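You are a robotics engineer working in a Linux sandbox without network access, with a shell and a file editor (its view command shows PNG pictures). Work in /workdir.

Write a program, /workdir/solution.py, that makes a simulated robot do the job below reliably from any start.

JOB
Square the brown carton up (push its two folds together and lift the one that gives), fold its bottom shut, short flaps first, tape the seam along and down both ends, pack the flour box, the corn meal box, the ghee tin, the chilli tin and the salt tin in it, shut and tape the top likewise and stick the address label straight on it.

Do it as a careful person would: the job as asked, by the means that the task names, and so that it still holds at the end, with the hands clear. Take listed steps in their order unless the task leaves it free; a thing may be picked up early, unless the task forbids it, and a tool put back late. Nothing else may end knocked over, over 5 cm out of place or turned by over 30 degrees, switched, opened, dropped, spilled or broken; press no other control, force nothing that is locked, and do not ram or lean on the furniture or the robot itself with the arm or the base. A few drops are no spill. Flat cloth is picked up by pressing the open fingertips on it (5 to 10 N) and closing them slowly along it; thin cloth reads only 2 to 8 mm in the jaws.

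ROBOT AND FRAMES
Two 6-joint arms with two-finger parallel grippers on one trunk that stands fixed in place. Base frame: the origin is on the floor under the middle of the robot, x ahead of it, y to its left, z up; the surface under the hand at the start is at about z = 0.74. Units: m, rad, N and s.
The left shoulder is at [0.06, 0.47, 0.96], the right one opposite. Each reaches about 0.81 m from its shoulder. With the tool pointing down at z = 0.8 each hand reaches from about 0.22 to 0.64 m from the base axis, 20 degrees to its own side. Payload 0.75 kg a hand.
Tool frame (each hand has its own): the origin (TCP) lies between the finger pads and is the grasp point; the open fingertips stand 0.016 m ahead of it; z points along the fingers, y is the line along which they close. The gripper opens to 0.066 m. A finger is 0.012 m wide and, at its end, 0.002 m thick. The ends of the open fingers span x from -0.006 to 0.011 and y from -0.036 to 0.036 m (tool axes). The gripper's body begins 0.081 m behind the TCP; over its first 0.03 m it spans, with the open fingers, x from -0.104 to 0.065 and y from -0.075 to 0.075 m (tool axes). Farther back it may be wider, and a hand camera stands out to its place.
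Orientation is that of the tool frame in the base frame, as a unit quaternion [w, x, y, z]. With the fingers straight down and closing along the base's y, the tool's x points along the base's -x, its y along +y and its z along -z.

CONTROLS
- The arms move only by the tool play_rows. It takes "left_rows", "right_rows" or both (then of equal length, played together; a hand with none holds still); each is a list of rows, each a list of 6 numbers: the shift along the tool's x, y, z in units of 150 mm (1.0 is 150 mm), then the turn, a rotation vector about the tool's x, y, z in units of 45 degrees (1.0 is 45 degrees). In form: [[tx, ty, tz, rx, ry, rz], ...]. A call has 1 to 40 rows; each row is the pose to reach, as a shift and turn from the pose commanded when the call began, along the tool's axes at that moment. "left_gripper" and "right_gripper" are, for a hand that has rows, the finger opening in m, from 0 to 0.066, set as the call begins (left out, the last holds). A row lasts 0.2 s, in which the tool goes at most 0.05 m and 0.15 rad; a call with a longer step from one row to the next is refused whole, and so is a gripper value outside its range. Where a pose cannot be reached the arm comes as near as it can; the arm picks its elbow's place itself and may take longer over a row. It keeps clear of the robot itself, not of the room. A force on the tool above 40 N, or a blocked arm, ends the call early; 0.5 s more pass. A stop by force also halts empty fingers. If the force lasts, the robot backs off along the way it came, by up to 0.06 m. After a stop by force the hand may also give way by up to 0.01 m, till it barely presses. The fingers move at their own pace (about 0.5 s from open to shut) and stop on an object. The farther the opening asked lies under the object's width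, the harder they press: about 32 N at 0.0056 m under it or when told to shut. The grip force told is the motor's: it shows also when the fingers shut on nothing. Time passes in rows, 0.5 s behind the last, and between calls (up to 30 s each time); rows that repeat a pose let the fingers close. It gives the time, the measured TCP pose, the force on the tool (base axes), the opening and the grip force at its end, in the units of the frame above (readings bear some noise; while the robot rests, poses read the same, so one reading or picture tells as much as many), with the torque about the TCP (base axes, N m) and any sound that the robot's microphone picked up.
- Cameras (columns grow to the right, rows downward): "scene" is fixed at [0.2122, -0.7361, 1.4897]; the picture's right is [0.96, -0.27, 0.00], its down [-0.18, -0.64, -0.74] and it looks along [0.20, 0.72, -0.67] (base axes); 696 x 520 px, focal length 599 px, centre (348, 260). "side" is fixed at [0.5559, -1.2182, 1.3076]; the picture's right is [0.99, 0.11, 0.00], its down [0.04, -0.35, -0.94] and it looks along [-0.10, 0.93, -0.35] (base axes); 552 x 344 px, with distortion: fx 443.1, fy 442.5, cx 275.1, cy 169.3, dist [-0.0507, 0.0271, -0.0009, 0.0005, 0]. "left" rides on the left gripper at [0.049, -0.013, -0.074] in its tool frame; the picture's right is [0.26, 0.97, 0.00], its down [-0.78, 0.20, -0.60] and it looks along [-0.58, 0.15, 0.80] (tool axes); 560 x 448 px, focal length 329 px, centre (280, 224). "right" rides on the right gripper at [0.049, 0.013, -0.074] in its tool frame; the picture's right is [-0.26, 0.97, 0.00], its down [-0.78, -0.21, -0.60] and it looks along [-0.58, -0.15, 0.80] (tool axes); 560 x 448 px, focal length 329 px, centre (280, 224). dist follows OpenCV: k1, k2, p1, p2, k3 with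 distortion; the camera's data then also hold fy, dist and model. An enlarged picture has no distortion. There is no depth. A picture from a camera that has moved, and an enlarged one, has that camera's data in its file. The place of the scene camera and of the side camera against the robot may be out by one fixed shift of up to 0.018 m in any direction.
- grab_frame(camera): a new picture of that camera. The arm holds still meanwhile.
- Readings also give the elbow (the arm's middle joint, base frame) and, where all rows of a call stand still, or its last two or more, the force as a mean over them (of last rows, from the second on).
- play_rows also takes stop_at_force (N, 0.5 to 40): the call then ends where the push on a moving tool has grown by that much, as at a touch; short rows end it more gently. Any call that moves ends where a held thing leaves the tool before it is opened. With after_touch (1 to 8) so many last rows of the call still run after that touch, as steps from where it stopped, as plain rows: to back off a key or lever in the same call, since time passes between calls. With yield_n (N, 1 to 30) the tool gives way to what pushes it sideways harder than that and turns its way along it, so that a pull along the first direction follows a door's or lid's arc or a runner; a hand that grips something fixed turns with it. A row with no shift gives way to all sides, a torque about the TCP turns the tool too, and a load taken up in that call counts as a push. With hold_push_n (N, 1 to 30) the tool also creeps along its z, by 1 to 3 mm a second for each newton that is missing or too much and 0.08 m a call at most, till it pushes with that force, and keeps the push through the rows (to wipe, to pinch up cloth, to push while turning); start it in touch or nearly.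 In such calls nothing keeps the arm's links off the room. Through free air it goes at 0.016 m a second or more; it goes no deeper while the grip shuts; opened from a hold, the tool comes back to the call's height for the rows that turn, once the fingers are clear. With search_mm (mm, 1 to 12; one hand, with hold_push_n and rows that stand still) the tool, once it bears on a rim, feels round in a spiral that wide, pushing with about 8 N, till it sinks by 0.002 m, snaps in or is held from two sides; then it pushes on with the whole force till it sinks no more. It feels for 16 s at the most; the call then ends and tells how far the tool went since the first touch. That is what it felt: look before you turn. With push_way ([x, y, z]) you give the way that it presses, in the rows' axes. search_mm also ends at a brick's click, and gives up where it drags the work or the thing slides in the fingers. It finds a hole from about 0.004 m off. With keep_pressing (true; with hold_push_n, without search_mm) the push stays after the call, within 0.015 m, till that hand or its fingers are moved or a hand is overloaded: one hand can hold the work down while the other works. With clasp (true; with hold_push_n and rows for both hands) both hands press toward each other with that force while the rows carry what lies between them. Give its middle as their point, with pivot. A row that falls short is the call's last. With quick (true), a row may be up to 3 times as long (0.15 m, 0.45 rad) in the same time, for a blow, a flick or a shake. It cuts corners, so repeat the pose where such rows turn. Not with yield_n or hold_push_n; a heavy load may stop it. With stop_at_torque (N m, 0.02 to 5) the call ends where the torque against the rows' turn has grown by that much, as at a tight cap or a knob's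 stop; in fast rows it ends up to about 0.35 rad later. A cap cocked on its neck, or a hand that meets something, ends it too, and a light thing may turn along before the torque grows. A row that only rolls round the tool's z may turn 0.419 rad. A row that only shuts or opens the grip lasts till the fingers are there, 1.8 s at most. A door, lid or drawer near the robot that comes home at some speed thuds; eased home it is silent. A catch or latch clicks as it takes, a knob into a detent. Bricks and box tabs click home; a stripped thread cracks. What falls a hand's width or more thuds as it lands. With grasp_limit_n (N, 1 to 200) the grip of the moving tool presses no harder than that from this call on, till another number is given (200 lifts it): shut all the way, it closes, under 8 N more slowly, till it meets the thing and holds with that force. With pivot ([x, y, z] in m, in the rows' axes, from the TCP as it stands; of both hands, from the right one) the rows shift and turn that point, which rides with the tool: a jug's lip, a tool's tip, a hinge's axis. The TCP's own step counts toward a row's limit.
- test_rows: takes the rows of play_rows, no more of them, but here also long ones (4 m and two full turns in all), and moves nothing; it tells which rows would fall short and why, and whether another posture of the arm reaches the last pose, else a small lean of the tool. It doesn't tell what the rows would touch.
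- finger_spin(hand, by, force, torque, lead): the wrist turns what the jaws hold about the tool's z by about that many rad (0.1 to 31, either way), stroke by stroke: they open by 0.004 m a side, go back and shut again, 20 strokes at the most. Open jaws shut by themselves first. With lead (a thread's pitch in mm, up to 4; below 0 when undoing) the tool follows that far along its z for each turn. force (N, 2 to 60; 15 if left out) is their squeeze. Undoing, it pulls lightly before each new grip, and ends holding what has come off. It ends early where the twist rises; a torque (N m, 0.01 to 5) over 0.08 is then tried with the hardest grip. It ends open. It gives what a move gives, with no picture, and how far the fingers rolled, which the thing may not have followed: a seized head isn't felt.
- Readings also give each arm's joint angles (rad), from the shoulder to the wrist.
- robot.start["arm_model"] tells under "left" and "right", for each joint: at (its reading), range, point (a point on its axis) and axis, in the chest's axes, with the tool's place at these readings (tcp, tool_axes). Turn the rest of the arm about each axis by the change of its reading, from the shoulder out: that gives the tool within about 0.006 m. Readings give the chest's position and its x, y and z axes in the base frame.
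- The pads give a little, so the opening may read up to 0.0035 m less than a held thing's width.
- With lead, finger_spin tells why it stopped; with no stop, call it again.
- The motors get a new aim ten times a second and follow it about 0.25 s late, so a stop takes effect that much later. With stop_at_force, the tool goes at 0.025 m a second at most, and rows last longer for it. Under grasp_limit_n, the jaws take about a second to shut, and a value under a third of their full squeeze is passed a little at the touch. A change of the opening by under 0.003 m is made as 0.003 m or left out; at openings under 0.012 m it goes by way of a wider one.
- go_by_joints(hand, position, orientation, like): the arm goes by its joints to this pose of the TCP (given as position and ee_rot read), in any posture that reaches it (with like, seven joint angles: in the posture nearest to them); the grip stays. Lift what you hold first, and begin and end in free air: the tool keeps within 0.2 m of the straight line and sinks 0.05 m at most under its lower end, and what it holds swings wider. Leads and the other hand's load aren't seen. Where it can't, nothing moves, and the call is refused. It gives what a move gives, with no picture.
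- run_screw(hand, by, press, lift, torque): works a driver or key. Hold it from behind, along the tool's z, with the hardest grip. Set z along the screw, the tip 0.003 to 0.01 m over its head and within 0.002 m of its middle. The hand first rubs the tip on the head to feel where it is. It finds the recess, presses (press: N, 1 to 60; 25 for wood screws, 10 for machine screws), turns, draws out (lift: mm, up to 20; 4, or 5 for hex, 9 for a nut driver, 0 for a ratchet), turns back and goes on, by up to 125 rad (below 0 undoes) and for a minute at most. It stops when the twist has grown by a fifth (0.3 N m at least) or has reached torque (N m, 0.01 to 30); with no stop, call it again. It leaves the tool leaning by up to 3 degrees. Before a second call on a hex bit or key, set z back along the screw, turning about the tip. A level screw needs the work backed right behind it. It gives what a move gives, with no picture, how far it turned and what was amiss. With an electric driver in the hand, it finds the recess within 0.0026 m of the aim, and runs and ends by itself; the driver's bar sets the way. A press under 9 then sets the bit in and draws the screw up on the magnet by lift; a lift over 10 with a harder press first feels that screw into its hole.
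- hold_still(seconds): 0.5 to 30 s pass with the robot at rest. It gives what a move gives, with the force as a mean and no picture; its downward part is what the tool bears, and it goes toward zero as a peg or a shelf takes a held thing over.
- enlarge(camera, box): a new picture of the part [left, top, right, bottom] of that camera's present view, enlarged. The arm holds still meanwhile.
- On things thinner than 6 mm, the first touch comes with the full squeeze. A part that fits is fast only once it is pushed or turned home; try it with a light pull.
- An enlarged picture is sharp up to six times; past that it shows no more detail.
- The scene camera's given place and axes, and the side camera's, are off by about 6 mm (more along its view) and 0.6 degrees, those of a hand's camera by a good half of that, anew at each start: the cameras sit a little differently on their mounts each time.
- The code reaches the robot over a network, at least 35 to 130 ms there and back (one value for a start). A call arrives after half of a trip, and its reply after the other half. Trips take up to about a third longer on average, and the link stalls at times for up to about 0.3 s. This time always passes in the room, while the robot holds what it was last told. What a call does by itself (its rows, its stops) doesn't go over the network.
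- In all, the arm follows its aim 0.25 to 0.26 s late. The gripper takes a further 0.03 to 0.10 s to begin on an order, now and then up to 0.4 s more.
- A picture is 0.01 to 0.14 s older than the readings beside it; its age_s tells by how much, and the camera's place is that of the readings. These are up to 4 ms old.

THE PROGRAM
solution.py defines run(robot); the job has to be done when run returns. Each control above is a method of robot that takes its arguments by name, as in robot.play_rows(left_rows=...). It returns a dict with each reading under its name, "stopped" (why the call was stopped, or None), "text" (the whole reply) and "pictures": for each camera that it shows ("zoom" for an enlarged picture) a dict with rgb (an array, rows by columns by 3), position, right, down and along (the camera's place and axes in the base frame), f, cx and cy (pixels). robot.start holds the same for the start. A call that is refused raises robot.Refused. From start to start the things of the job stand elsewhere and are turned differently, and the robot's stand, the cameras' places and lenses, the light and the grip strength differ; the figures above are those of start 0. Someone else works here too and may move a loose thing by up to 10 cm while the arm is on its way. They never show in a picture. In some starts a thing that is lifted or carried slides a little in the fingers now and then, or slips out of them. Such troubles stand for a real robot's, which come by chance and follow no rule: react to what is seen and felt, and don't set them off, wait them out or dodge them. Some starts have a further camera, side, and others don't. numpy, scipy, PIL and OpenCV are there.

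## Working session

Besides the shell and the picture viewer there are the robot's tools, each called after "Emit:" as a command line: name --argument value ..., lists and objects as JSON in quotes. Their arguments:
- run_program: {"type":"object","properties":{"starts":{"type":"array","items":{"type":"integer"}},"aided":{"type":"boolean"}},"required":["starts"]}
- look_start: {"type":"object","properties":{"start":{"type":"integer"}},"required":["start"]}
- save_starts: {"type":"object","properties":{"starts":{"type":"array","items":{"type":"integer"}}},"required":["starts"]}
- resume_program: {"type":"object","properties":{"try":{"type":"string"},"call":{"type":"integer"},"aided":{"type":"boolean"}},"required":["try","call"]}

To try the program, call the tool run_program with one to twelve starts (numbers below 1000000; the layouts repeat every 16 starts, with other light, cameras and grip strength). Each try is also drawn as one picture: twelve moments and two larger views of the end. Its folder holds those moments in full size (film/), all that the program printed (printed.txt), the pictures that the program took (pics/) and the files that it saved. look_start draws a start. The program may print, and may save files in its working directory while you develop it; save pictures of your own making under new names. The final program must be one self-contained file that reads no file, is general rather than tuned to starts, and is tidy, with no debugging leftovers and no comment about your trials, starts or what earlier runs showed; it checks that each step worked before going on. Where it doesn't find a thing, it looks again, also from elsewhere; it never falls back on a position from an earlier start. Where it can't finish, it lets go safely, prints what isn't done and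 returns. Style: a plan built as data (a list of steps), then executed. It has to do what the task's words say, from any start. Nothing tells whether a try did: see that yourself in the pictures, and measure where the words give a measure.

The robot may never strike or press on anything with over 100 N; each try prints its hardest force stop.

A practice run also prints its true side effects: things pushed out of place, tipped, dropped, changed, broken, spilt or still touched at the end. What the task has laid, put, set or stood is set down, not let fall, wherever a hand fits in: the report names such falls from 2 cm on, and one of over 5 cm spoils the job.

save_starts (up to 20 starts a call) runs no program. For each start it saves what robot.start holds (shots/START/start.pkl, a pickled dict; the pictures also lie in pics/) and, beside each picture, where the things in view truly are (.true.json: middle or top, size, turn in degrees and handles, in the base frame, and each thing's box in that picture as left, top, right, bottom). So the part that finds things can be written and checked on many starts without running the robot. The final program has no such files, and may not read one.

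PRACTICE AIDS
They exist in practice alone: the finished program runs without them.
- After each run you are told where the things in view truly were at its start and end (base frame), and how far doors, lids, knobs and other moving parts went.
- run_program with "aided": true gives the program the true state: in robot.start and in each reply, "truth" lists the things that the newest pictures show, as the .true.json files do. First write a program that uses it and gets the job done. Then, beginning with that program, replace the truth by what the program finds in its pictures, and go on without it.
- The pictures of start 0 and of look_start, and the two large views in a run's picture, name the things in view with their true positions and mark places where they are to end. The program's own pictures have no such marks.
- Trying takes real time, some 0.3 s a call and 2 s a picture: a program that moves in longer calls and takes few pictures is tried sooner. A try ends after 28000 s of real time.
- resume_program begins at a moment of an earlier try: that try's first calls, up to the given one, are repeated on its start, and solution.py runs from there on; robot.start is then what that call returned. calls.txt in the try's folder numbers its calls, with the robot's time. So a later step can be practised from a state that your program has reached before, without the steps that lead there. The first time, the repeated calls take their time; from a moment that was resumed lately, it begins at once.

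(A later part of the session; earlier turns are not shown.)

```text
truly, at the start (base frame, m): brown carton middle [0.438, 0.176, 0.742], turned -90.0 degrees; flour box middle [0.456, 0.448, 0.761], turned -35.0 degrees; brown carton inside top [0.394, 0.176, 0.818], turned -90.0 degrees; corn meal box middle [0.575, 0.519, 0.761], turned 24.0 degrees; ghee tin middle [0.298, 0.356, 0.761], turned -72.0 degrees; chilli tin middle [0.446, 0.635, 0.758], turned -171.0 degrees; salt tin middle [0.28, 0.47, 0.758], turned 159.0 degrees; address label middle [0.438, -0.37, 0.815], turned -64.0 degrees; brown carton back bottom flap middle [0.35, 0.026, 0.751], turned to 0.0 degrees (shut 90.0, open 0.0); brown carton back wall middle [0.439, 0.026, 0.751], turned to 178.0 degrees (shut 90.0, open 0.0); brown carton front bottom flap middle [0.349, 0.176, 0.742], turned to 0.0 degrees (shut 90.0, open 0.0); brown carton left bottom flap middle [0.353, 0.206, 0.748], turned to 0.0 degrees (shut 90.0, open 0.0); brown carton left wall middle [0.438, 0.206, 0.748], turned to 2.0 degrees (shut 90.0, open 0.0); brown carton back top flap middle [0.527, 0.026, 0.751], turned to 0.0 degrees (shut 90.0, open 0.0); brown carton front top flap middle [0.527, 0.176, 0.742], turned to 0.0 degrees (shut 90.0, open 0.0); brown carton left top flap middle [0.523, 0.206, 0.748], turned to 0.0 degrees (shut 90.0, open 0.0)
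truly, at the end (base frame, m): brown carton middle [0.358, -0.053, 0.792], turned 160.0 degrees; brown carton inside top [0.385, 0.019, 0.748], turned 160.0 degrees; corn meal box middle [0.34, 0.038, 0.81], turned 160.0 degrees; ghee tin middle [0.422, -0.039, 0.768], turned -114.0 degrees; chilli tin middle [0.453, 0.025, 0.765], turned 171.0 degrees; salt tin middle [0.399, 0.011, 0.764], turned 136.0 degrees; address label middle [0.374, -0.01, 0.845], turned -110.0 degrees; label feeder middle [0.461, -0.359, 0.777], turned -64.0 degrees; brown carton back top flap middle [0.401, 0.055, 0.843], turned to 90.3 degrees (shut 90.0, open 0.0); brown carton right top flap middle [0.321, 0.042, 0.839], turned to 90.0 degrees (shut 90.0, open 0.0); brown carton back wall middle [0.414, 0.091, 0.792], turned to 89.0 degrees (shut 90.0, open 0.0); brown carton right wall middle [0.286, 0.056, 0.792], turned to 91.0 degrees (shut 90.0, open 0.0); red tape gun middle [0.508, -0.185, 0.769], turned 0.0 degrees; brown carton front top flap middle [0.371, -0.017, 0.843], turned to 90.3 degrees (shut 90.0, open 0.0); brown carton left top flap middle [0.45, -0.004, 0.839], turned to 90.0 degrees (shut 90.0, open 0.0); brown carton back bottom flap middle [0.401, 0.055, 0.742], turned to 90.0 degrees (shut 90.0, open 0.0)
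truly, parts that move: brown carton back bottom flap turns from 90 (shut) to 0 (open) degrees: 0 at the start, -2.1 to 90.6 on the way, 90 at the end; brown carton back wall turns from 90 (shut) to 0 (open) degrees: 178 at the start, 45 to 178 on the way, 89 at the end; brown carton front bottom flap turns from 90 (shut) to 0 (open) degrees: 0 at the start, 0 to 90.5 on the way, 90 at the end; brown carton left bottom flap turns from 90 (shut) to 0 (open) degrees: 0 at the start, 0 to 149.3 on the way, 89.7 at the end; brown carton left wall turns from 90 (shut) to 0 (open) degrees: 2 at the start, 2 to 93.9 on the way, 91 at the end; brown carton back top flap turns from 90 (shut) to 0 (open) degrees: 0 at the start, -106.3 to 90.3 on the way, 90.3 at the end; brown carton front top flap turns from 90 (shut) to 0 (open) degrees: 0 at the start, -103.4 to 90.3 on the way, 90.3 at the end; brown carton left top flap turns from 90 (shut) to 0 (open) degrees: 0 at the start, -102.2 to 123 on the way, 90 at the end

start 25: the program ran to its end; ended at 903 s after 420 calls; force stops 0; side effects: none; picture: runs/109_start25/film.png
truly, at the start (base frame, m): brown carton middle [0.423, 0.102, 0.742], turned -94.0 degrees; flour box middle [0.608, 0.311, 0.761], turned -37.0 degrees; brown carton inside top [0.378, 0.105, 0.818], turned -94.0 degrees; corn meal box middle [0.54, 0.492, 0.761], turned 10.0 degrees; ghee tin middle [0.369, 0.281, 0.761], turned -147.0 degrees; chilli tin middle [0.481, 0.382, 0.758], turned -93.0 degrees; salt tin middle [0.345, 0.384, 0.758], turned -31.0 degrees; address label middle [0.62, -0.43, 0.815], turned -112.0 degrees; brown carton back bottom flap middle [0.325, -0.042, 0.751], turned to 0.0 degrees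 (shut 90.0, open 0.0); brown carton right bottom flap middle [0.327, -0.072, 0.744], turned to -0.0 degrees (shut 90.0, open 0.0); brown carton front bottom flap middle [0.334, 0.108, 0.742], turned to 0.0 degrees (shut 90.0, open 0.0); brown carton left bottom flap middle [0.34, 0.138, 0.748], turned to 0.0 degrees (shut 90.0, open 0.0); brown carton back wall middle [0.414, -0.047, 0.751], turned to 178.0 degrees (shut 90.0, open 0.0); brown carton right wall middle [0.412, -0.077, 0.744], turned to 2.0 degrees (shut 90.0, open 0.0); brown carton left wall middle [0.425, 0.133, 0.748], turned to 2.0 degrees (shut 90.0, open 0.0); brown carton back top flap middle [0.502, -0.053, 0.751], turned to 0.0 degrees (shut 90.0, open 0.0)
truly, at the end (base frame, m): brown carton middle [0.369, -0.048, 0.866], turned -26.0 degrees; flour box middle [0.608, 0.311, 0.761], turned -37.0 degrees; brown carton inside top [0.402, 0.021, 0.911], turned -26.0 degrees; corn meal box middle [0.54, 0.492, 0.761], turned 10.0 degrees; ghee tin middle [0.41, 0.459, 0.761], turned -147.0 degrees; chilli tin middle [0.481, 0.382, 0.758], turned -93.0 degrees; salt tin middle [0.345, 0.384, 0.758], turned -31.0 degrees; address label middle [0.62, -0.43, 0.815], turned -112.0 degrees; brown carton left bottom flap middle [0.341, 0.05, 0.91], turned to 95.3 degrees (shut 90.0, open 0.0); brown carton back bottom flap middle [0.421, 0.055, 0.917], turned to 90.7 degrees (shut 90.0, open 0.0); brown carton front bottom flap middle [0.386, -0.014, 0.917], turned to 90.6 degrees (shut 90.0, open 0.0); brown carton left wall middle [0.307, 0.067, 0.866], turned to 89.2 degrees (shut 90.0, open 0.0); brown carton back wall middle [0.438, 0.09, 0.866], turned to 90.8 degrees (shut 90.0, open 0.0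); brown carton right bottom flap middle [0.466, -0.009, 0.908], turned to 97.3 degrees (shut 90.0, open 0.0); brown carton right wall middle [0.5, -0.026, 0.866], turned to 89.2 degrees (shut 90.0, open 0.0); brown carton left top flap middle [0.307, 0.067, 0.782], turned to -0.0 degrees (shut 90.0, open 0.0)
truly, parts that move: brown carton back bottom flap turns from 90 (shut) to 0 (open) degrees: 0 at the start, -2 to 90.8 on the way, 90.7 at the end; brown carton right bottom flap turns from 90 (shut) to 0 (open) degrees: -0 at the start, -0 to 147.3 on the way, 97.3 at the end; brown carton front bottom flap turns from 90 (shut) to 0 (open) degrees: 0 at the start, 0 to 90.6 on the way, 90.6 at the end; brown carton left bottom flap turns from 90 (shut) to 0 (open) degrees: 0 at the start, 0 to 147.3 on the way, 95.3 at the end; brown carton back wall turns from 90 (shut) to 0 (open) degrees: 178 at the start, 45 to 178 on the way, 90.8 at the end; brown carton right wall turns from 90 (shut) to 0 (open) degrees: 2 at the start, 2 to 135 on the way, 89.2 at the end; brown carton left wall turns from 90 (shut) to 0 (open) degrees: 2 at the start, 2 to 97.4 on the way, 89.2 at the end; brown carton back top flap turns from 90 (shut) to 0 (open) degrees: 0 at the start, 0 to 1.1 on the way, 0.5 at the end
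EXC ['carry_out'] it did not come out right

start 26: the program ran to its end; ended at 1451 s after 704 calls; force stops 0; side effects: none; picture: runs/109_start26/film.png
truly, at the start (base frame, m): brown carton middle [0.387, 0.111, 0.742], turned -110.0 degrees; flour box middle [0.315, 0.455, 0.761], turned -58.0 degrees; brown carton inside top [0.345, 0.127, 0.818], turned -110.0 degrees; corn meal box middle [0.451, 0.34, 0.761], turned -175.0 degrees; ghee tin middle [0.34, 0.303, 0.761], turned -114.0 degrees; chilli tin middle [0.228, 0.221, 0.758], turned -87.0 degrees; salt tin middle [0.568, 0.326, 0.758], turned -20.0 degrees; address label middle [0.539, -0.428, 0.815], turned -80.0 degrees; brown carton back bottom flap middle [0.251, 0.002, 0.751], turned to 0.0 degrees (shut 90.0, open 0.0); brown carton back wall middle [0.334, -0.029, 0.751], turned to 178.0 degrees (shut 90.0, open 0.0); brown carton right bottom flap middle [0.244, -0.028, 0.744], turned to -0.0 degrees (shut 90.0, open 0.0); brown carton right wall middle [0.324, -0.058, 0.744], turned to 2.0 degrees (shut 90.0, open 0.0); brown carton back top flap middle [0.418, -0.06, 0.751], turned to 0.0 degrees (shut 90.0, open 0.0); brown carton right top flap middle [0.403, -0.087, 0.744], turned to -0.0 degrees (shut 90.0, open 0.0); brown carton front bottom flap middle [0.304, 0.142, 0.742], turned to 0.0 degrees (shut 90.0, open 0.0); brown carton left bottom flap middle [0.318, 0.169, 0.748], turned to 0.0 degrees (shut 90.0, open 0.0)
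truly, at the end (base frame, m): brown carton middle [0.348, -0.044, 0.792], turned 160.0 degrees; flour box middle [0.327, 0.045, 0.768], turned -20.0 degrees; brown carton inside top [0.373, 0.028, 0.748], turned 160.0 degrees; corn meal box middle [0.328, 0.046, 0.81], turned -20.0 degrees; ghee tin middle [0.416, -0.033, 0.768], turned 178.0 degrees; chilli tin middle [0.445, 0.038, 0.765], turned -67.0 degrees; salt tin middle [0.389, 0.027, 0.764], turned -25.0 degrees; address label middle [0.359, 0.003, 0.845], turned -108.0 degrees; red tape gun middle [0.467, -0.268, 0.769], turned -1.0 degrees; brown carton back top flap middle [0.385, 0.065, 0.843], turned to 90.3 degrees (shut 90.0, open 0.0); brown carton back wall middle [0.398, 0.101, 0.792], turned to 90.5 degrees (shut 90.0, open 0.0); brown carton right top flap middle [0.308, 0.052, 0.839], turned to 90.0 degrees (shut 90.0, open 0.0); brown carton right wall middle [0.272, 0.065, 0.792], turned to 89.5 degrees (shut 90.0, open 0.0); label feeder middle [0.565, -0.423, 0.777], turned -80.0 degrees; brown carton front top flap middle [0.36, -0.008, 0.843], turned to 90.3 degrees (shut 90.0, open 0.0); brown carton left top flap middle [0.437, 0.005, 0.839], turned to 90.0 degrees (shut 90.0, open 0.0)
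truly, parts that move: brown carton back bottom flap turns from 90 (shut) to 0 (open) degrees: 0 at the start, -1.9 to 90.4 on the way, 90 at the end; brown carton back wall turns from 90 (shut) to 0 (open) degrees: 178 at the start, 45 to 178 on the way, 90.5 at the end; brown carton right bottom flap turns from 90 (shut) to 0 (open) degrees: -0 at the start, -0 to 145.8 on the way, 89.7 at the end; brown carton right wall turns from 90 (shut) to 0 (open) degrees: 2 at the start, 2 to 135 on the way, 89.5 at the end; brown carton back top flap turns from 90 (shut) to 0 (open) degrees: 0 at the start, -103.9 to 90.3 on the way, 90.3 at the end; brown carton right top flap turns from 90 (shut) to 0 (open) degrees: -0 at the start, -102.1 to 95.2 on the way, 90 at the end; brown carton front bottom flap turns from 90 (shut) to 0 (open) degrees: 0 at the start, 0 to 90.4 on the way, 90 at the end; brown carton left bottom flap turns from 90 (shut) to 0 (open) degrees: 0 at the start, 0 to 146.5 on the way, 89.7 at the end

start 27: the program ran to its end; ended at 731 s after 358 calls; force stops 0; side effects: none; picture: runs/109_start27/film.png
truly, at the start (base frame, m): brown carton middle [0.469, 0.183, 0.742], turned -81.0 degrees; flour box middle [0.587, 0.405, 0.761], turned 154.0 degrees; brown carton inside top [0.425, 0.177, 0.818], turned -81.0 degrees; corn meal box middle [0.614, 0.587, 0.761], turned 156.0 degrees; ghee tin middle [0.444, 0.489, 0.761], turned -97.0 degrees; chilli tin middle [0.46, 0.574, 0.758], turned 103.0 degrees; salt tin middle [0.392, 0.374, 0.758], turned 94.0 degrees; address label middle [0.637, -0.327, 0.815], turned -85.0 degrees; brown carton back bottom flap middle [0.404, 0.022, 0.751], turned to 0.0 degrees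 (shut 90.0, open 0.0); brown carton right bottom flap middle [0.412, -0.007, 0.744], turned to -0.0 degrees (shut 90.0, open 0.0); brown carton back wall middle [0.492, 0.035, 0.751], turned to 178.0 degrees (shut 90.0, open 0.0); brown carton right wall middle [0.496, 0.005, 0.744], turned to 2.0 degrees (shut 90.0, open 0.0); brown carton front bottom flap middle [0.382, 0.17, 0.742], turned to 0.0 degrees (shut 90.0, open 0.0); brown carton left bottom flap middle [0.381, 0.2, 0.748], turned to 0.0 degrees (shut 90.0, open 0.0); brown carton back top flap middle [0.58, 0.049, 0.751], turned to 0.0 degrees (shut 90.0, open 0.0); brown carton left wall middle [0.465, 0.213, 0.748], turned to 2.0 degrees (shut 90.0, open 0.0)
truly, at the end (base frame, m): brown carton middle [0.375, -0.037, 0.866], turned -25.0 degrees; flour box middle [0.587, 0.405, 0.761], turned 154.0 degrees; brown carton inside top [0.407, 0.032, 0.911], turned -25.0 degrees; corn meal box middle [0.614, 0.587, 0.761], turned 156.0 degrees; ghee tin middle [0.444, 0.489, 0.761], turned -97.0 degrees; chilli tin middle [0.46, 0.574, 0.758], turned 103.0 degrees; salt tin middle [0.392, 0.374, 0.758], turned 94.0 degrees; address label middle [0.637, -0.327, 0.815], turned -85.0 degrees; brown carton left bottom flap middle [0.347, 0.059, 0.913], turned to 90.6 degrees (shut 90.0, open 0.0); brown carton front bottom flap middle [0.391, -0.003, 0.917], turned to 90.3 degrees (shut 90.0, open 0.0); brown carton back bottom flap middle [0.43, 0.065, 0.917], turned to 90.4 degrees (shut 90.0, open 0.0); brown carton left wall middle [0.314, 0.076, 0.866], turned to 87.5 degrees (shut 90.0, open 0.0); brown carton back wall middle [0.446, 0.099, 0.866], turned to 92.5 degrees (shut 90.0, open 0.0);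 brown carton right bottom flap middle [0.473, 0.003, 0.913], turned to 91.0 degrees (shut 90.0, open 0.0); brown carton right wall middle [0.507, -0.014, 0.866], turned to 87.5 degrees (shut 90.0, open 0.0); brown carton left top flap middle [0.314, 0.076, 0.782], turned to 0.0 degrees (shut 90.0, open 0.0)
truly, parts that move: brown carton back bottom flap turns from 90 (shut) to 0 (open) degrees: 0 at the start, -2 to 90.4 on the way, 90.4 at the end; brown carton right bottom flap turns from 90 (shut) to 0 (open) degrees: -0 at the start, -0 to 148.2 on the way, 91 at the end; brown carton back wall turns from 90 (shut) to 0 (open) degrees: 178 at the start, 45 to 178 on the way, 92.5 at the end; brown carton right wall turns from 90 (shut) to 0 (open) degrees: 2 at the start, 2 to 135 on the way, 87.5 at the end; brown carton front bottom flap turns from 90 (shut) to 0 (open) degrees: 0 at the start, 0 to 90.4 on the way, 90.3 at the end; brown carton left bottom flap turns from 90 (shut) to 0 (open) degrees: 0 at the start, 0 to 145.4 on the way, 90.6 at the end; brown carton back top flap turns from 90 (shut) to 0 (open) degrees: 0 at the start, 0 to 4 on the way, 1.6 at the end; brown carton left wall turns from 90 (shut) to 0 (open) degrees: 2 at the start, 2 to 98.8 on the way, 87.5 at the end
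EXC ['carry_out'] it did not come out right

start 28: the program ran to its end; ended at 400 s after 182 calls; force stops 0; side effects: none; picture: runs/109_start28/film.png
truly, at the start (base frame, m): brown carton middle [0.478, 0.088, 0.742], turned -170.0 degrees; flour box middle [0.501, 0.315, 0.761], turned -61.0 degrees; brown carton inside top [0.47, 0.132, 0.818], turned -170.0 degrees; corn meal box middle [0.394, 0.485, 0.761], turned 35.0 degrees; ghee tin middle [0.35, 0.37, 0.761], turned 138.0 degrees; chilli tin middle [0.609, 0.354, 0.758], turned -66.0 degrees; salt tin middle [0.268, 0.235, 0.758], turned 142.0 degrees; address label middle [0.428, -0.421, 0.815], turned -100.0 degrees; brown carton back top flap middle [0.346, -0.026, 0.751], turned to 0.0 degrees (shut 90.0, open 0.0); brown carton back wall middle [0.33, 0.061, 0.751], turned to 178.0 degrees (shut 90.0, open 0.0); brown carton front top flap middle [0.494, 0.001, 0.742], turned to 0.0 degrees (shut 90.0, open 0.0); brown carton left top flap middle [0.523, 0.01, 0.748], turned to 0.0 degrees (shut 90.0, open 0.0); brown carton back bottom flap middle [0.314, 0.149, 0.751], turned to 0.0 degrees (shut 90.0, open 0.0); brown carton left wall middle [0.508, 0.093, 0.748], turned to 2.0 degrees (shut 90.0, open 0.0); brown carton front bottom flap middle [0.462, 0.175, 0.742], turned to 0.0 degrees (shut 90.0, open 0.0); brown carton left bottom flap middle [0.492, 0.177, 0.748], turned to 0.0 degrees (shut 90.0, open 0.0)
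truly, at the end (base frame, m): brown carton middle [0.346, 0.039, 0.742], turned -136.0 degrees; flour box middle [0.553, 0.467, 0.761], turned -61.0 degrees; brown carton inside top [0.315, 0.071, 0.818], turned -136.0 degrees; corn meal box middle [0.394, 0.485, 0.761], turned 35.0 degrees; ghee tin middle [0.35, 0.37, 0.761], turned 138.0 degrees; chilli tin middle [0.609, 0.354, 0.758], turned -66.0 degrees; salt tin middle [0.285, 0.449, 0.758], turned 140.0 degrees; address label middle [0.428, -0.421, 0.815], turned -100.0 degrees; brown carton back bottom flap middle [0.27, 0.089, 0.893], turned to 1.0 degrees (shut 90.0, open 0.0); brown carton back top flap middle [0.393, -0.038, 0.888], turned to 8.7 degrees (shut 90.0, open 0.0); brown carton right top flap middle [0.321, -0.103, 0.818], turned to -0.1 degrees (shut 90.0, open 0.0); brown carton back wall middle [0.332, 0.025, 0.894], turned to 97.6 degrees (shut 90.0, open 0.0); brown carton left bottom flap middle [0.357, 0.167, 0.818], turned to 0.4 degrees (shut 90.0, open 0.0); brown carton right wall middle [0.262, -0.042, 0.818], turned to 82.4 degrees (shut 90.0, open 0.0); brown carton left wall middle [0.416, 0.106, 0.818], turned to 82.4 degrees (shut 90.0, open 0.0); brown carton right bottom flap middle [0.203, 0.019, 0.818], turned to 0.0 degrees (shut 90.0, open 0.0)
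truly, parts that move: brown carton back top flap turns from 90 (shut) to 0 (open) degrees: 0 at the start, 0 to 27.1 on the way, 8.7 at the end; brown carton back wall turns from 90 (shut) to 0 (open) degrees: 178 at the start, 45 to 178 on the way, 97.6 at the end; brown carton front top flap turns from 90 (shut) to 0 (open) degrees: 0 at the start, 0 to 1.1 on the way, 1.1 at the end; brown carton left top flap turns from 90 (shut) to 0 (open) degrees: 0 at the start, 0 to 0 on the way, 0 at the end; brown carton back bottom flap turns from 90 (shut) to 0 (open) degrees: 0 at the start, 0 to 1 on the way, 1 at the end; brown carton left wall turns from 90 (shut) to 0 (open) degrees: 2 at the start, 2 to 97.5 on the way, 82.4 at the end; brown carton front bottom flap turns from 90 (shut) to 0 (open) degrees: 0 at the start, -0.1 to 0.1 on the way, 0.1 at the end; brown carton left bottom flap turns from 90 (shut) to 0 (open) degrees: 0 at the start, 0 to 0.6 on the way, 0.4 at the end
EXC ['carry_out', 'stand_up', 'measure_box', 'measure'] the carton could not be measured

start 30: the program ran to its end; ended at 1599 s after 755 calls; force stops 0; side effects: none; picture: runs/109_start30/film.png
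truly, at the start (base frame, m): brown carton middle [0.52, 0.205, 0.742], turned -90.0 degrees; flour box middle [0.652, 0.369, 0.761], turned -37.0 degrees; brown carton inside top [0.475, 0.205, 0.818], turned -90.0 degrees; corn meal box middle [0.653, 0.546, 0.761], turned 9.0 degrees; ghee tin middle [0.374, 0.515, 0.761], turned 85.0 degrees; chilli tin middle [0.564, 0.565, 0.758], turned 38.0 degrees; salt tin middle [0.346, 0.404, 0.758], turned 89.0 degrees; address label middle [0.625, -0.31, 0.815], turned -90.0 degrees; brown carton back bottom flap middle [0.431, 0.055, 0.751], turned to 0.0 degrees (shut 90.0, open 0.0); brown carton right bottom flap middle [0.435, 0.025, 0.744], turned to -0.0 degrees (shut 90.0, open 0.0); brown carton back wall middle [0.52, 0.055, 0.751], turned to 178.0 degrees (shut 90.0, open 0.0); brown carton right wall middle [0.52, 0.025, 0.744], turned to 2.0 degrees (shut 90.0, open 0.0); brown carton front bottom flap middle [0.431, 0.205, 0.742], turned to 0.0 degrees (shut 90.0, open 0.0); brown carton left bottom flap middle [0.435, 0.235, 0.748], turned to 0.0 degrees (shut 90.0, open 0.0); red tape gun middle [0.534, -0.151, 0.769], turned 10.0 degrees; brown carton right top flap middle [0.605, 0.025, 0.744], turned to -0.0 degrees (shut 90.0, open 0.0)
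truly, at the end (base frame, m): brown carton middle [0.347, -0.023, 0.792], turned 165.0 degrees; flour box middle [0.317, 0.067, 0.768], turned -14.0 degrees; brown carton inside top [0.367, 0.051, 0.748], turned 165.0 degrees; corn meal box middle [0.317, 0.069, 0.81], turned 166.0 degrees; ghee tin middle [0.409, -0.004, 0.768], turned 18.0 degrees; chilli tin middle [0.43, 0.067, 0.765], turned 23.0 degrees; salt tin middle [0.382, 0.049, 0.764], turned 85.0 degrees; address label middle [0.359, 0.015, 0.845], turned -106.0 degrees; brown carton back top flap middle [0.375, 0.089, 0.843], turned to 90.2 degrees (shut 90.0, open 0.0); brown carton back wall middle [0.385, 0.126, 0.792], turned to 91.2 degrees (shut 90.0, open 0.0); brown carton right top flap middle [0.3, 0.07, 0.839], turned to 89.9 degrees (shut 90.0, open 0.0); brown carton right wall middle [0.263, 0.08, 0.792], turned to 88.8 degrees (shut 90.0, open 0.0); brown carton left top flap middle [0.432, 0.033, 0.839], turned to 89.9 degrees (shut 90.0, open 0.0); brown carton front top flap middle [0.357, 0.014, 0.843], turned to 90.2 degrees (shut 90.0, open 0.0); brown carton back bottom flap middle [0.375, 0.089, 0.742], turned to 90.0 degrees (shut 90.0, open 0.0); red tape gun middle [0.534, -0.151, 0.769], turned 10.0 degrees
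truly, parts that move: brown carton back bottom flap turns from 90 (shut) to 0 (open) degrees: 0 at the start, -2 to 90.5 on the way, 90 at the end; brown carton right bottom flap turns from 90 (shut) to 0 (open) degrees: -0 at the start, -0 to 145.5 on the way, 89.7 at the end; brown carton back wall turns from 90 (shut) to 0 (open) degrees: 178 at the start, 45 to 178 on the way, 91.2 at the end; brown carton right wall turns from 90 (shut) to 0 (open) degrees: 2 at the start, 2 to 135 on the way, 88.8 at the end; brown carton front bottom flap turns from 90 (shut) to 0 (open) degrees: 0 at the start, 0 to 90.4 on the way, 90 at the end; brown carton left bottom flap turns from 90 (shut) to 0 (open) degrees: 0 at the start, 0 to 150.4 on the way, 89.7 at the end; brown carton right top flap turns from 90 (shut) to 0 (open) degrees: -0 at the start, -103.2 to 95.4 on the way, 89.9 at the end; brown carton left wall turns from 90 (shut) to 0 (open) degrees: 2 at the start, 2 to 96.6 on the way, 88.8 at the end
```

```bash
cd /workdir/dev; for k in 21 27; do echo "#### $k"; ./sec 109_start$k 7 110 | grep -v "gun in hand\|^ B[bt]=\|box off\|watch\|track\|spot\|shut R\|grip force\|gun down" | sed -E 's/axis \[[^]]*\]//; s/ box \[.*//' | head -62; done
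```

```text
#### 21
== 7 tape the bottom (call 192, 440 s, view 40)
 pressed L lag=[-1,-2,0] g=35.8 Bb=90 C[363,-63,866] y-25 t90 Fb=90 L=89 Lb=91 Rb=92
 [-150,50] [-148,34,52] 22 true [-146,24,47]  phi 8
 [-137,22] [-135,3,21] 22 true [-134,-6,17]  phi 4
 line up: seam 4 roller -6 miss -9 0.61 view 43
 [-137,22] [-135,4,21] 22 true [-135,4,15]  phi 4
 line up: seam 4 roller 4 miss 0 0.5 view 44
 [-137,-66] [-139,3,-67] 22 true [-139,4,-73]  phi -3
 [-122,-66] [-102,-3,-65] 23 true [-121,-1,-77]  phi 0
 [-122,-61] [-101,-1,-63] 23 true [-122,1,-74]  phi 1
 [-122,-56] [-101,-2,-58] 23 true [-124,-1,-69]  phi 2
 [-122,-51] [-101,-4,-52] 23 true [-124,-1,-64]  phi 3
 [-122,-46] [-101,-2,-49] 23 true [-123,-1,-59]  phi 3
 heard rip 495.7
 [-122,-41] [-101,-5,-41] 23 true [-122,-2,-52]  phi 4
 [-122,-36] [-101,-3,-39] 23 true [-122,-1,-49]  phi 4
 [-122,-31] [-101,-2,-33] 23 true [-122,0,-44]  phi 5
 [-122,-26] [-100,-2,-30] 23 true [-124,0,-39]  phi 6
 heard rip 498.9
 [-122,-21] [-101,-3,-23] 23 true [-123,0,-33]  phi 7
 [-122,-16] [-100,-5,-14] 23 true [-123,-1,-24]  phi 8
 [-122,-11] [-101,-4,-12] 23 true [-122,-1,-20]  phi 8
 heard rip 501.8
 [-122,-6] [-100,-2,-8] 23 true [-123,0,-17]  phi 9
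 [-122,-1] [-100,-2,-3] 23 true [-123,0,-12]  phi 9
 [-124,-1] [-122,3,-2] 22 true [-126,5,-10]  phi 5
 [-86,32] [-84,-3,26] 22 true [-88,-2,19]  phi 12
 line up: seam 4 roller 1 miss 4 0.52 view 45
 [-86,26] [-84,-2,22] 22 true [-89,-5,14]  phi 13
 heard rip 510.0
 [-86,16] [-88,-6,22] 22 true [-89,-5,14]  phi 12
 heard rip 511.9
 [-60,16] [-66,-1,21] 22 true [-67,-4,14]  phi 13
 beside L lag=[-2,-3,-3] g=50.1 Bb=90 C[363,-63,866] y-25 t90 Fb=90 L=89 Lb=94 Rb=94
 heard rip, rip 525.2
 [-4,16] [-10,-2,22] 22 true [-12,-5,14]  phi 13
 heard rip, rip 528.3
 [52,16] [45,-1,22] 22 true [43,-5,14]  phi 13
 heard rip, rip 531.3
 [108,16] [110,-2,21] 22 true [108,-7,12]  phi 12
 [116,24] [118,-2,24] 22 true [118,-4,16]  phi 12
 [136,-16] [137,-10,-13] 22 true [134,-13,-18]  phi 56
 heard rip 538.6
 [124,-16] [107,-4,-15] 23 true [120,6,-38]  phi 51
 [124,-46] [107,-6,-39] 23 true [121,6,-63]  phi 51
 heard snap 546.3
 away R lag=[1,0,0] g=22.7 Bb=90 C[364,-62,866] y-25 t90 Fb=90 L=89 Lb=93 Rb=94
 measure [402,11] [154.8 84.1 86.9 90. 90. 0.2] 0.8 289 views 46
 taped? True [1. 1.] 0.25 [84. 87. 90. 90.]
 CHECK FAILED tape the bottom
 pressed L lag=[4,1,0] g=35.0 Bb=90 C[368,-52,866] y-25 t90 Fb=90 L=89 Lb=93 Lt=0 Rb=94
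 [-150,50] [-149,33,47] 22 true [-148,41,41]  phi 9
 [-137,22] [-135,3,21] 22 true [-135,11,15]  phi 5
 line up: seam -2 roller 4 miss 1 0.62 view 51
 [-137,22] [-134,3,22] 22 true [-136,10,15]  phi 6
 line up: seam -5 roller 6 miss 3 0.63 view 52
 [-137,-66] [-138,5,-66] 22 true [-139,11,-73]  phi -3
 [-122,-66] [-106,-3,-66] 23 true [-122,3,-78]  phi 0
 [-122,-61] [-105,-2,-61] 23 true [-123,5,-73]  phi 1
 [-122,-56] [-105,-4,-57] 23 true [-123,4,-69]  phi 1
 [-122,-51] [-104,-7,-50] 23 true [-123,4,-62]  phi 2
 [-122,-46] [-104,-5,-47] 23 true [-122,6,-58]  phi 3
#### 27
== 7 tape the bottom (call 165, 371 s, view 34)
 pressed L lag=[-1,-1,-2] g=35.7 Bb=90 C[368,-57,866] y-24 t90 Fb=90 L=88 Lb=90 Rb=90
 [-150,50] [-147,34,44] 22 true [-157,32,37]  phi 10
 [-137,22] [-135,4,22] 22 true [-144,0,13]  phi 6
 line up: seam -2 roller 4 miss 0 0.45 view 37
 [-137,22] [-135,3,21] 22 true [-143,-2,13]  phi 6
 line up: seam -2 roller 3 miss 0 0.45 view 38
 [-137,-66] [-139,2,-66] 22 true [-148,-2,-76]  phi -2
 [-122,-66] [-103,-2,-66] 22 true [-123,-6,-79]  phi -1
 [-122,-61] [-103,-1,-64] 22 true [-125,-3,-77]  phi 0
 [-122,-56] [-103,-1,-59] 22 true [-125,-3,-72]  phi 1
 [-122,-51] [-103,-3,-51] 22 true [-125,-4,-63]  phi 2
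 [-122,-46] [-103,-1,-48] 22 true [-123,-4,-61]  phi 2
 [-122,-41] [-103,0,-44] 22 true [-124,-3,-56]  phi 3
 heard rip 424.0
 [-122,-36] [-102,0,-39] 22 true [-123,-2,-51]  phi 4
 [-122,-31] [-102,-1,-35] 22 true [-124,-3,-46]  phi 4
 [-122,-26] [-102,2,-35] 22 true [-123,1,-46]  phi 5
 heard rip 426.3
 [-122,-21] [-102,1,-27] 22 true [-124,1,-39]  phi 6
 [-122,-16] [-102,1,-24] 22 true [-124,0,-35]  phi 7
 [-122,-11] [-102,-1,-16] 22 true [-124,-1,-27]  phi 7
 [-122,-6] [-101,-1,-9] 22 true [-122,-1,-20]  phi 7
 heard rip 429.8
 [-122,-1] [-101,-1,-5] 22 true [-124,-1,-16]  phi 8
 [-122,4] [-101,-1,0] 22 true [-124,-1,-11]  phi 8
 [-124,4] [-123,3,3] 22 true [-137,4,-7]  phi 8
 [-86,32] [-83,-2,27] 22 true [-97,-1,19]  phi 14
 line up: seam -2 roller 1 miss 3 0.41 view 39
 [-86,26] [-85,-2,23] 22 true [-98,-3,15]  phi 14
 heard rip 437.4
 [-86,16] [-87,-5,23] 22 true [-99,-5,15]  phi 15
 heard rip 439.4
 [-60,16] [-71,0,23] 22 true [-84,-5,15]  phi 17
 beside L lag=[-2,-1,-5] g=50.4 Bb=90 Bt=2 Fb=90 L=88 Lb=90 Rb=90
 heard rip, rip 452.3
 [-4,16] [-11,-2,23] 22 true [-23,-5,15]  phi 16
 heard rip, rip 455.4
 [52,16] [42,2,23] 22 true [31,-3,15]  phi 16
 heard rip, rip 458.4
 [108,16] [103,0,23] 22 true [92,-5,15]  phi 15
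 [116,24] [119,-1,34] 22 true [107,-7,25]  phi 14
 [136,-16] [138,-6,-13] 22 true [134,-9,-20]  phi 55
 heard snap, rip 465.6
 [124,-16] [112,-7,-16] 22 true [121,6,-38]  phi 51
 heard rip 468.0
 [124,-46] [111,-9,-44] 22 true [120,8,-66]  phi 51
 heard snap 473.4
 away R lag=[1,-1,1] g=21.3 Bb=90 Bt=2 Fb=90 L=88 Lb=90 Rb=90
 measure [405,15] [156. 85.3 90.8 90. 90. 2.1] 0.77 263 views 40
 taped? True [1. 1.] 0.6666666666666666 [85. 91. 90. 90.]
 CHECK FAILED tape the bottom
 pressed L lag=[5,2,-2] g=35.0 Bb=90 C[371,-49,866] y-25 t90 Fb=90 L=88 Lb=90 Rb=90
 [-150,50] [-147,33,45] 22 true [-161,38,37]  phi 11
 [-137,22] [-134,4,21] 22 true [-146,9,11]  phi 7
 line up: seam -18 roller 22 miss 18 0.44 view 45
 [-137,22] [-140,4,15] 22 true [-153,-9,8]  phi 7
 line up: seam -20 roller 7 miss 3 0.53 view 46
 [-137,-66] [-137,6,-67] 22 true [-147,-11,-74]  phi -2
 [-122,-66] [-106,0,-67] 22 true [-125,-18,-77]  phi -1
 [-122,-61] [-106,1,-63] 22 true [-123,-16,-73]  phi -0
 [-122,-56] [-106,0,-58] 22 true [-125,-17,-68]  phi 0
```

```bash
cd /workdir/runs; grep -c "" 109_*/log.txt | tr '\n' ' '; grep -H "taped?\|CHECK FAILED\|STOPPED\|NOTE\|ANCHOR\|REFUSED\|WALL\|NO LOOK\|labelled" 109_*/log.txt | sed 's/109_start//; s/.log.txt//; s/  */ /g' | cut -c1-150
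```

```text
109_start17/log.txt:410 109_start18/log.txt:264 109_start19/log.txt:392 109_start21/log.txt:231 109_start22/log.txt:346 109_start23/log.txt:66 109_start24/log.txt:325 109_start25/log.txt:248 109_start26/log.txt:346 109_start27/log.txt:236 109_start28/log.txt:80 109_start30/log.txt:370 17: taped? False [0. 0.] 0.0 [78. 89. 90. 90.]
17: CHECK FAILED tape the bottom
17: taped? True [1. 1.] 1.0 [83. 85. 90. 90.]
17: STOPPED stopped in row 3 (right hand): the held thing left the tool; the commanded pose is now the measured one 1140.5
17: taped? False [0. 0.] 0.08333333333333333 [78. 88. 90. 90.]
17: CHECK FAILED tape the top
17: taped? True [1. 1.] 1.0 [82. 82. 90. 90.]
17: labelled? [3,31,0] -0.6 0.98 112
18: CHECK FAILED square the carton up
18: taped? True [1. 1.] 0.0 [84. 88. 90. 90.]
18: CHECK FAILED tape the bottom
18: STOPPED stopped in row 3 (right hand): the held thing left the tool; the commanded pose is now the measured one 570.6
18: taped? True [1. 1.] 0.0 [85. 88. 90. 90.]
18: CHECK FAILED tape the bottom
18: STOPPED stopped in row 6 (right hand): the held thing left the tool; the commanded pose is now the measured one 796.6
18: taped? False [1. 1.] 0.0 [86. 83. 90. 90.]
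18: CHECK FAILED tape the bottom
19: STOPPED stopped in row 3 (right hand): the held thing left the tool; the commanded pose is now the measured one 394.4
19: STOPPED stopped in row 3 (right hand): the held thing left the tool; the commanded pose is now the measured one 434.2
19: taped? False [0. 0.] 0.0 [78. 91. 90. 90.]
19: CHECK FAILED tape the bottom
19: STOPPED stopped in row 3 (right hand): the held thing left the tool; the commanded pose is now the measured one 561.7
19: STOPPED stopped in row 3 (right hand): the held thing left the tool; the commanded pose is now the measured one 601.4
19: STOPPED stopped in row 3 (right hand): the held thing left the tool; the commanded pose is now the measured one 642.4
19: taped? True [1. 1.] 1.0 [87. 88. 90. 90.]
19: STOPPED stopped in row 3 (right hand): the held thing left the tool; the commanded pose is now the measured one 1346.2
19: STOPPED stopped in row 4 (right hand): the held thing left the tool; the commanded pose is now the measured one 1386.2
19: STOPPED stopped in row 3 (right hand): the held thing left the tool; the commanded pose is now the measured one 1427.4
19: STOPPED stopped in row 3 (right hand): the held thing left the tool; the commanded pose is now the measured one 1468.5
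19: STOPPED stopped in row 3 (right hand): the held thing left the tool; the commanded pose is now the measured one 1510.1
19: taped? True [1. 1.] 1.0 [84. 83. 90. 90.]
19: labelled? [2,32,0] -0.2 1.0 114
21: taped? True [1. 1.] 0.25 [84. 87. 90. 90.]
21: CHECK FAILED tape the bottom
21: taped? False [1. 1.] 1.0 [85. 84. 90. 90.]
21: CHECK FAILED tape the bottom
21: taped? False [1. 1.] 0.9166666666666666 [85. 85. 90. 90.]
21: CHECK FAILED tape the bottom
22: STOPPED stopped in row 6 (left hand): the arm was blocked (hand on something outside); the commanded pose is now the m 241.6
22: CHECK FAILED square the carton up
22: CHECK FAILED square the carton up
22: taped? True [1. 1.] 1.0 [84. 85. 90. 90.]
22: NOTE right hand out of reach, approached as far as the arm can row 5 (row 5: the arm would meet the robot's body; short by 0.003 m and 0.0 rad)
22: ANCHOR left [1,-1,1]
22: ANCHOR right [-1,-3,-4]
22: taped? True [1. 1.] 0.8333333333333334 [84. 81. 90. 90.]
22: labelled? [0,34,0] -0.9 0.91 104
23: NOTE right hand out of reach, approached as far as the arm can row 1 (row 1: the arm would meet the robot's body; short by 0.003 m and 0.0 rad)
23: ANCHOR left [-5,-17,0]
23: ANCHOR right [7,22,0]
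23: NOTE right hand out of reach, approached as far as the arm can row 1 (row 1: the arm would meet the robot's body; short by 0.01 m and 0.0 rad)
23: ANCHOR left [-1,-2,151]
23: ANCHOR right [-4,-10,150]
23: CHECK FAILED stand it bottom up
23: NOTE right hand out of reach, approached as far as the arm can row 1 (row 1: the arm would meet the robot's body; short by 0.004 m and 0.0 rad)
23: ANCHOR left [-4,-17,1]
23: ANCHOR right [8,22,1]
23: NOTE right hand out of reach, approached as far as the arm can row 2 (row 2: the arm would meet the robot's body; short by 0.008 m and 0.0 rad)
23: ANCHOR left [-3,0,150]
23: ANCHOR right [-4,-8,152]
23: CHECK FAILED stand it bottom up
24: taped? True [1. 1.] 0.75 [85. 87. 90. 90.]
24: NOTE left hand out of reach, approached as far as the arm can row 1 (row 1: the arm can't take that pose from this posture; short by 0.013 m and 0
24: ANCHOR left [1,-1,30]
24: NOTE left hand out of reach, approached as far as the arm can row 1 (row 1: the arm can't take that pose from this posture; short by 0.017 m and 0
24: ANCHOR left [-2,-2,198]
24: WALL? elbow pack/transfer/pick 11 [436,643,772]
24: WALL? elbow pack/transfer 9 [436,643,783]
24: taped? True [1. 1.] 0.9166666666666666 [82. 81. 90. 90.]
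24: labelled? [1,32,0] 0.5 0.71 81
25: taped? True [1. 1.] 0.5 [86. 78. 90. 90.]
25: CHECK FAILED tape the bottom
25: taped? True [1. 1.] 0.5 [85. 83. 90. 90.]
25: CHECK FAILED tape the bottom
25: taped? False [1. 1.] 1.0 [86. 83. 90. 90.]
25: CHECK FAILED tape the bottom
26: NOTE left hand out of reach, approached as far as the arm can row 4 (row 4: the arm would meet the robot's body; short by 0.008 m and 0.0 rad)
26: ANCHOR left [-2,0,-21]
26: NOTE left hand out of reach, approached as far as the arm can row 4 (row 4: the arm would meet the robot's body; short by 0.007 m and 0.0 rad)
26: ANCHOR left [-1,-3,-18]
26: taped? True [1. 1.] 1.0 [88. 87. 90. 90.]
26: STOPPED stopped in row 10 (right hand): the held thing left the tool; the commanded pose is now the measured one 1191.4
26: taped? True [1. 1.] 0.9166666666666666 [83. 83. 90. 90.]
26: labelled? [4,29,0] 1.2 1.0 116
27: taped? True [1. 1.] 0.6666666666666666 [85. 91. 90. 90.]
27: CHECK FAILED tape the bottom
27: taped? False [1. 1.] 0.6666666666666666 [83. 90. 90. 90.]
27: CHECK FAILED tape the bottom
27: taped? False [1. 1.] 0.75 [82. 90. 90. 90.]
27: CHECK FAILED tape the bottom
28: STOPPED stopped in row 6 (left hand): the arm was blocked (hand on something outside); the commanded pose is now the m 230.2
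28: CHECK FAILED square the carton up
28: STOPPED stopped in row 6 (left hand): the arm was blocked (hand on something outside); the commanded pose is now the m 268.2
28: CHECK FAILED square the carton up
30: taped? True [1. 1.] 1.0 [81. 95. 90. 90.]
30: CHECK FAILED open its top wide
30: CHECK FAILED open its top wide
30: taped? True [1. 1.] 1.0 [85. 87. 90. 90.]
30: labelled? [-3,36,0] -1.4 0.83 94
```

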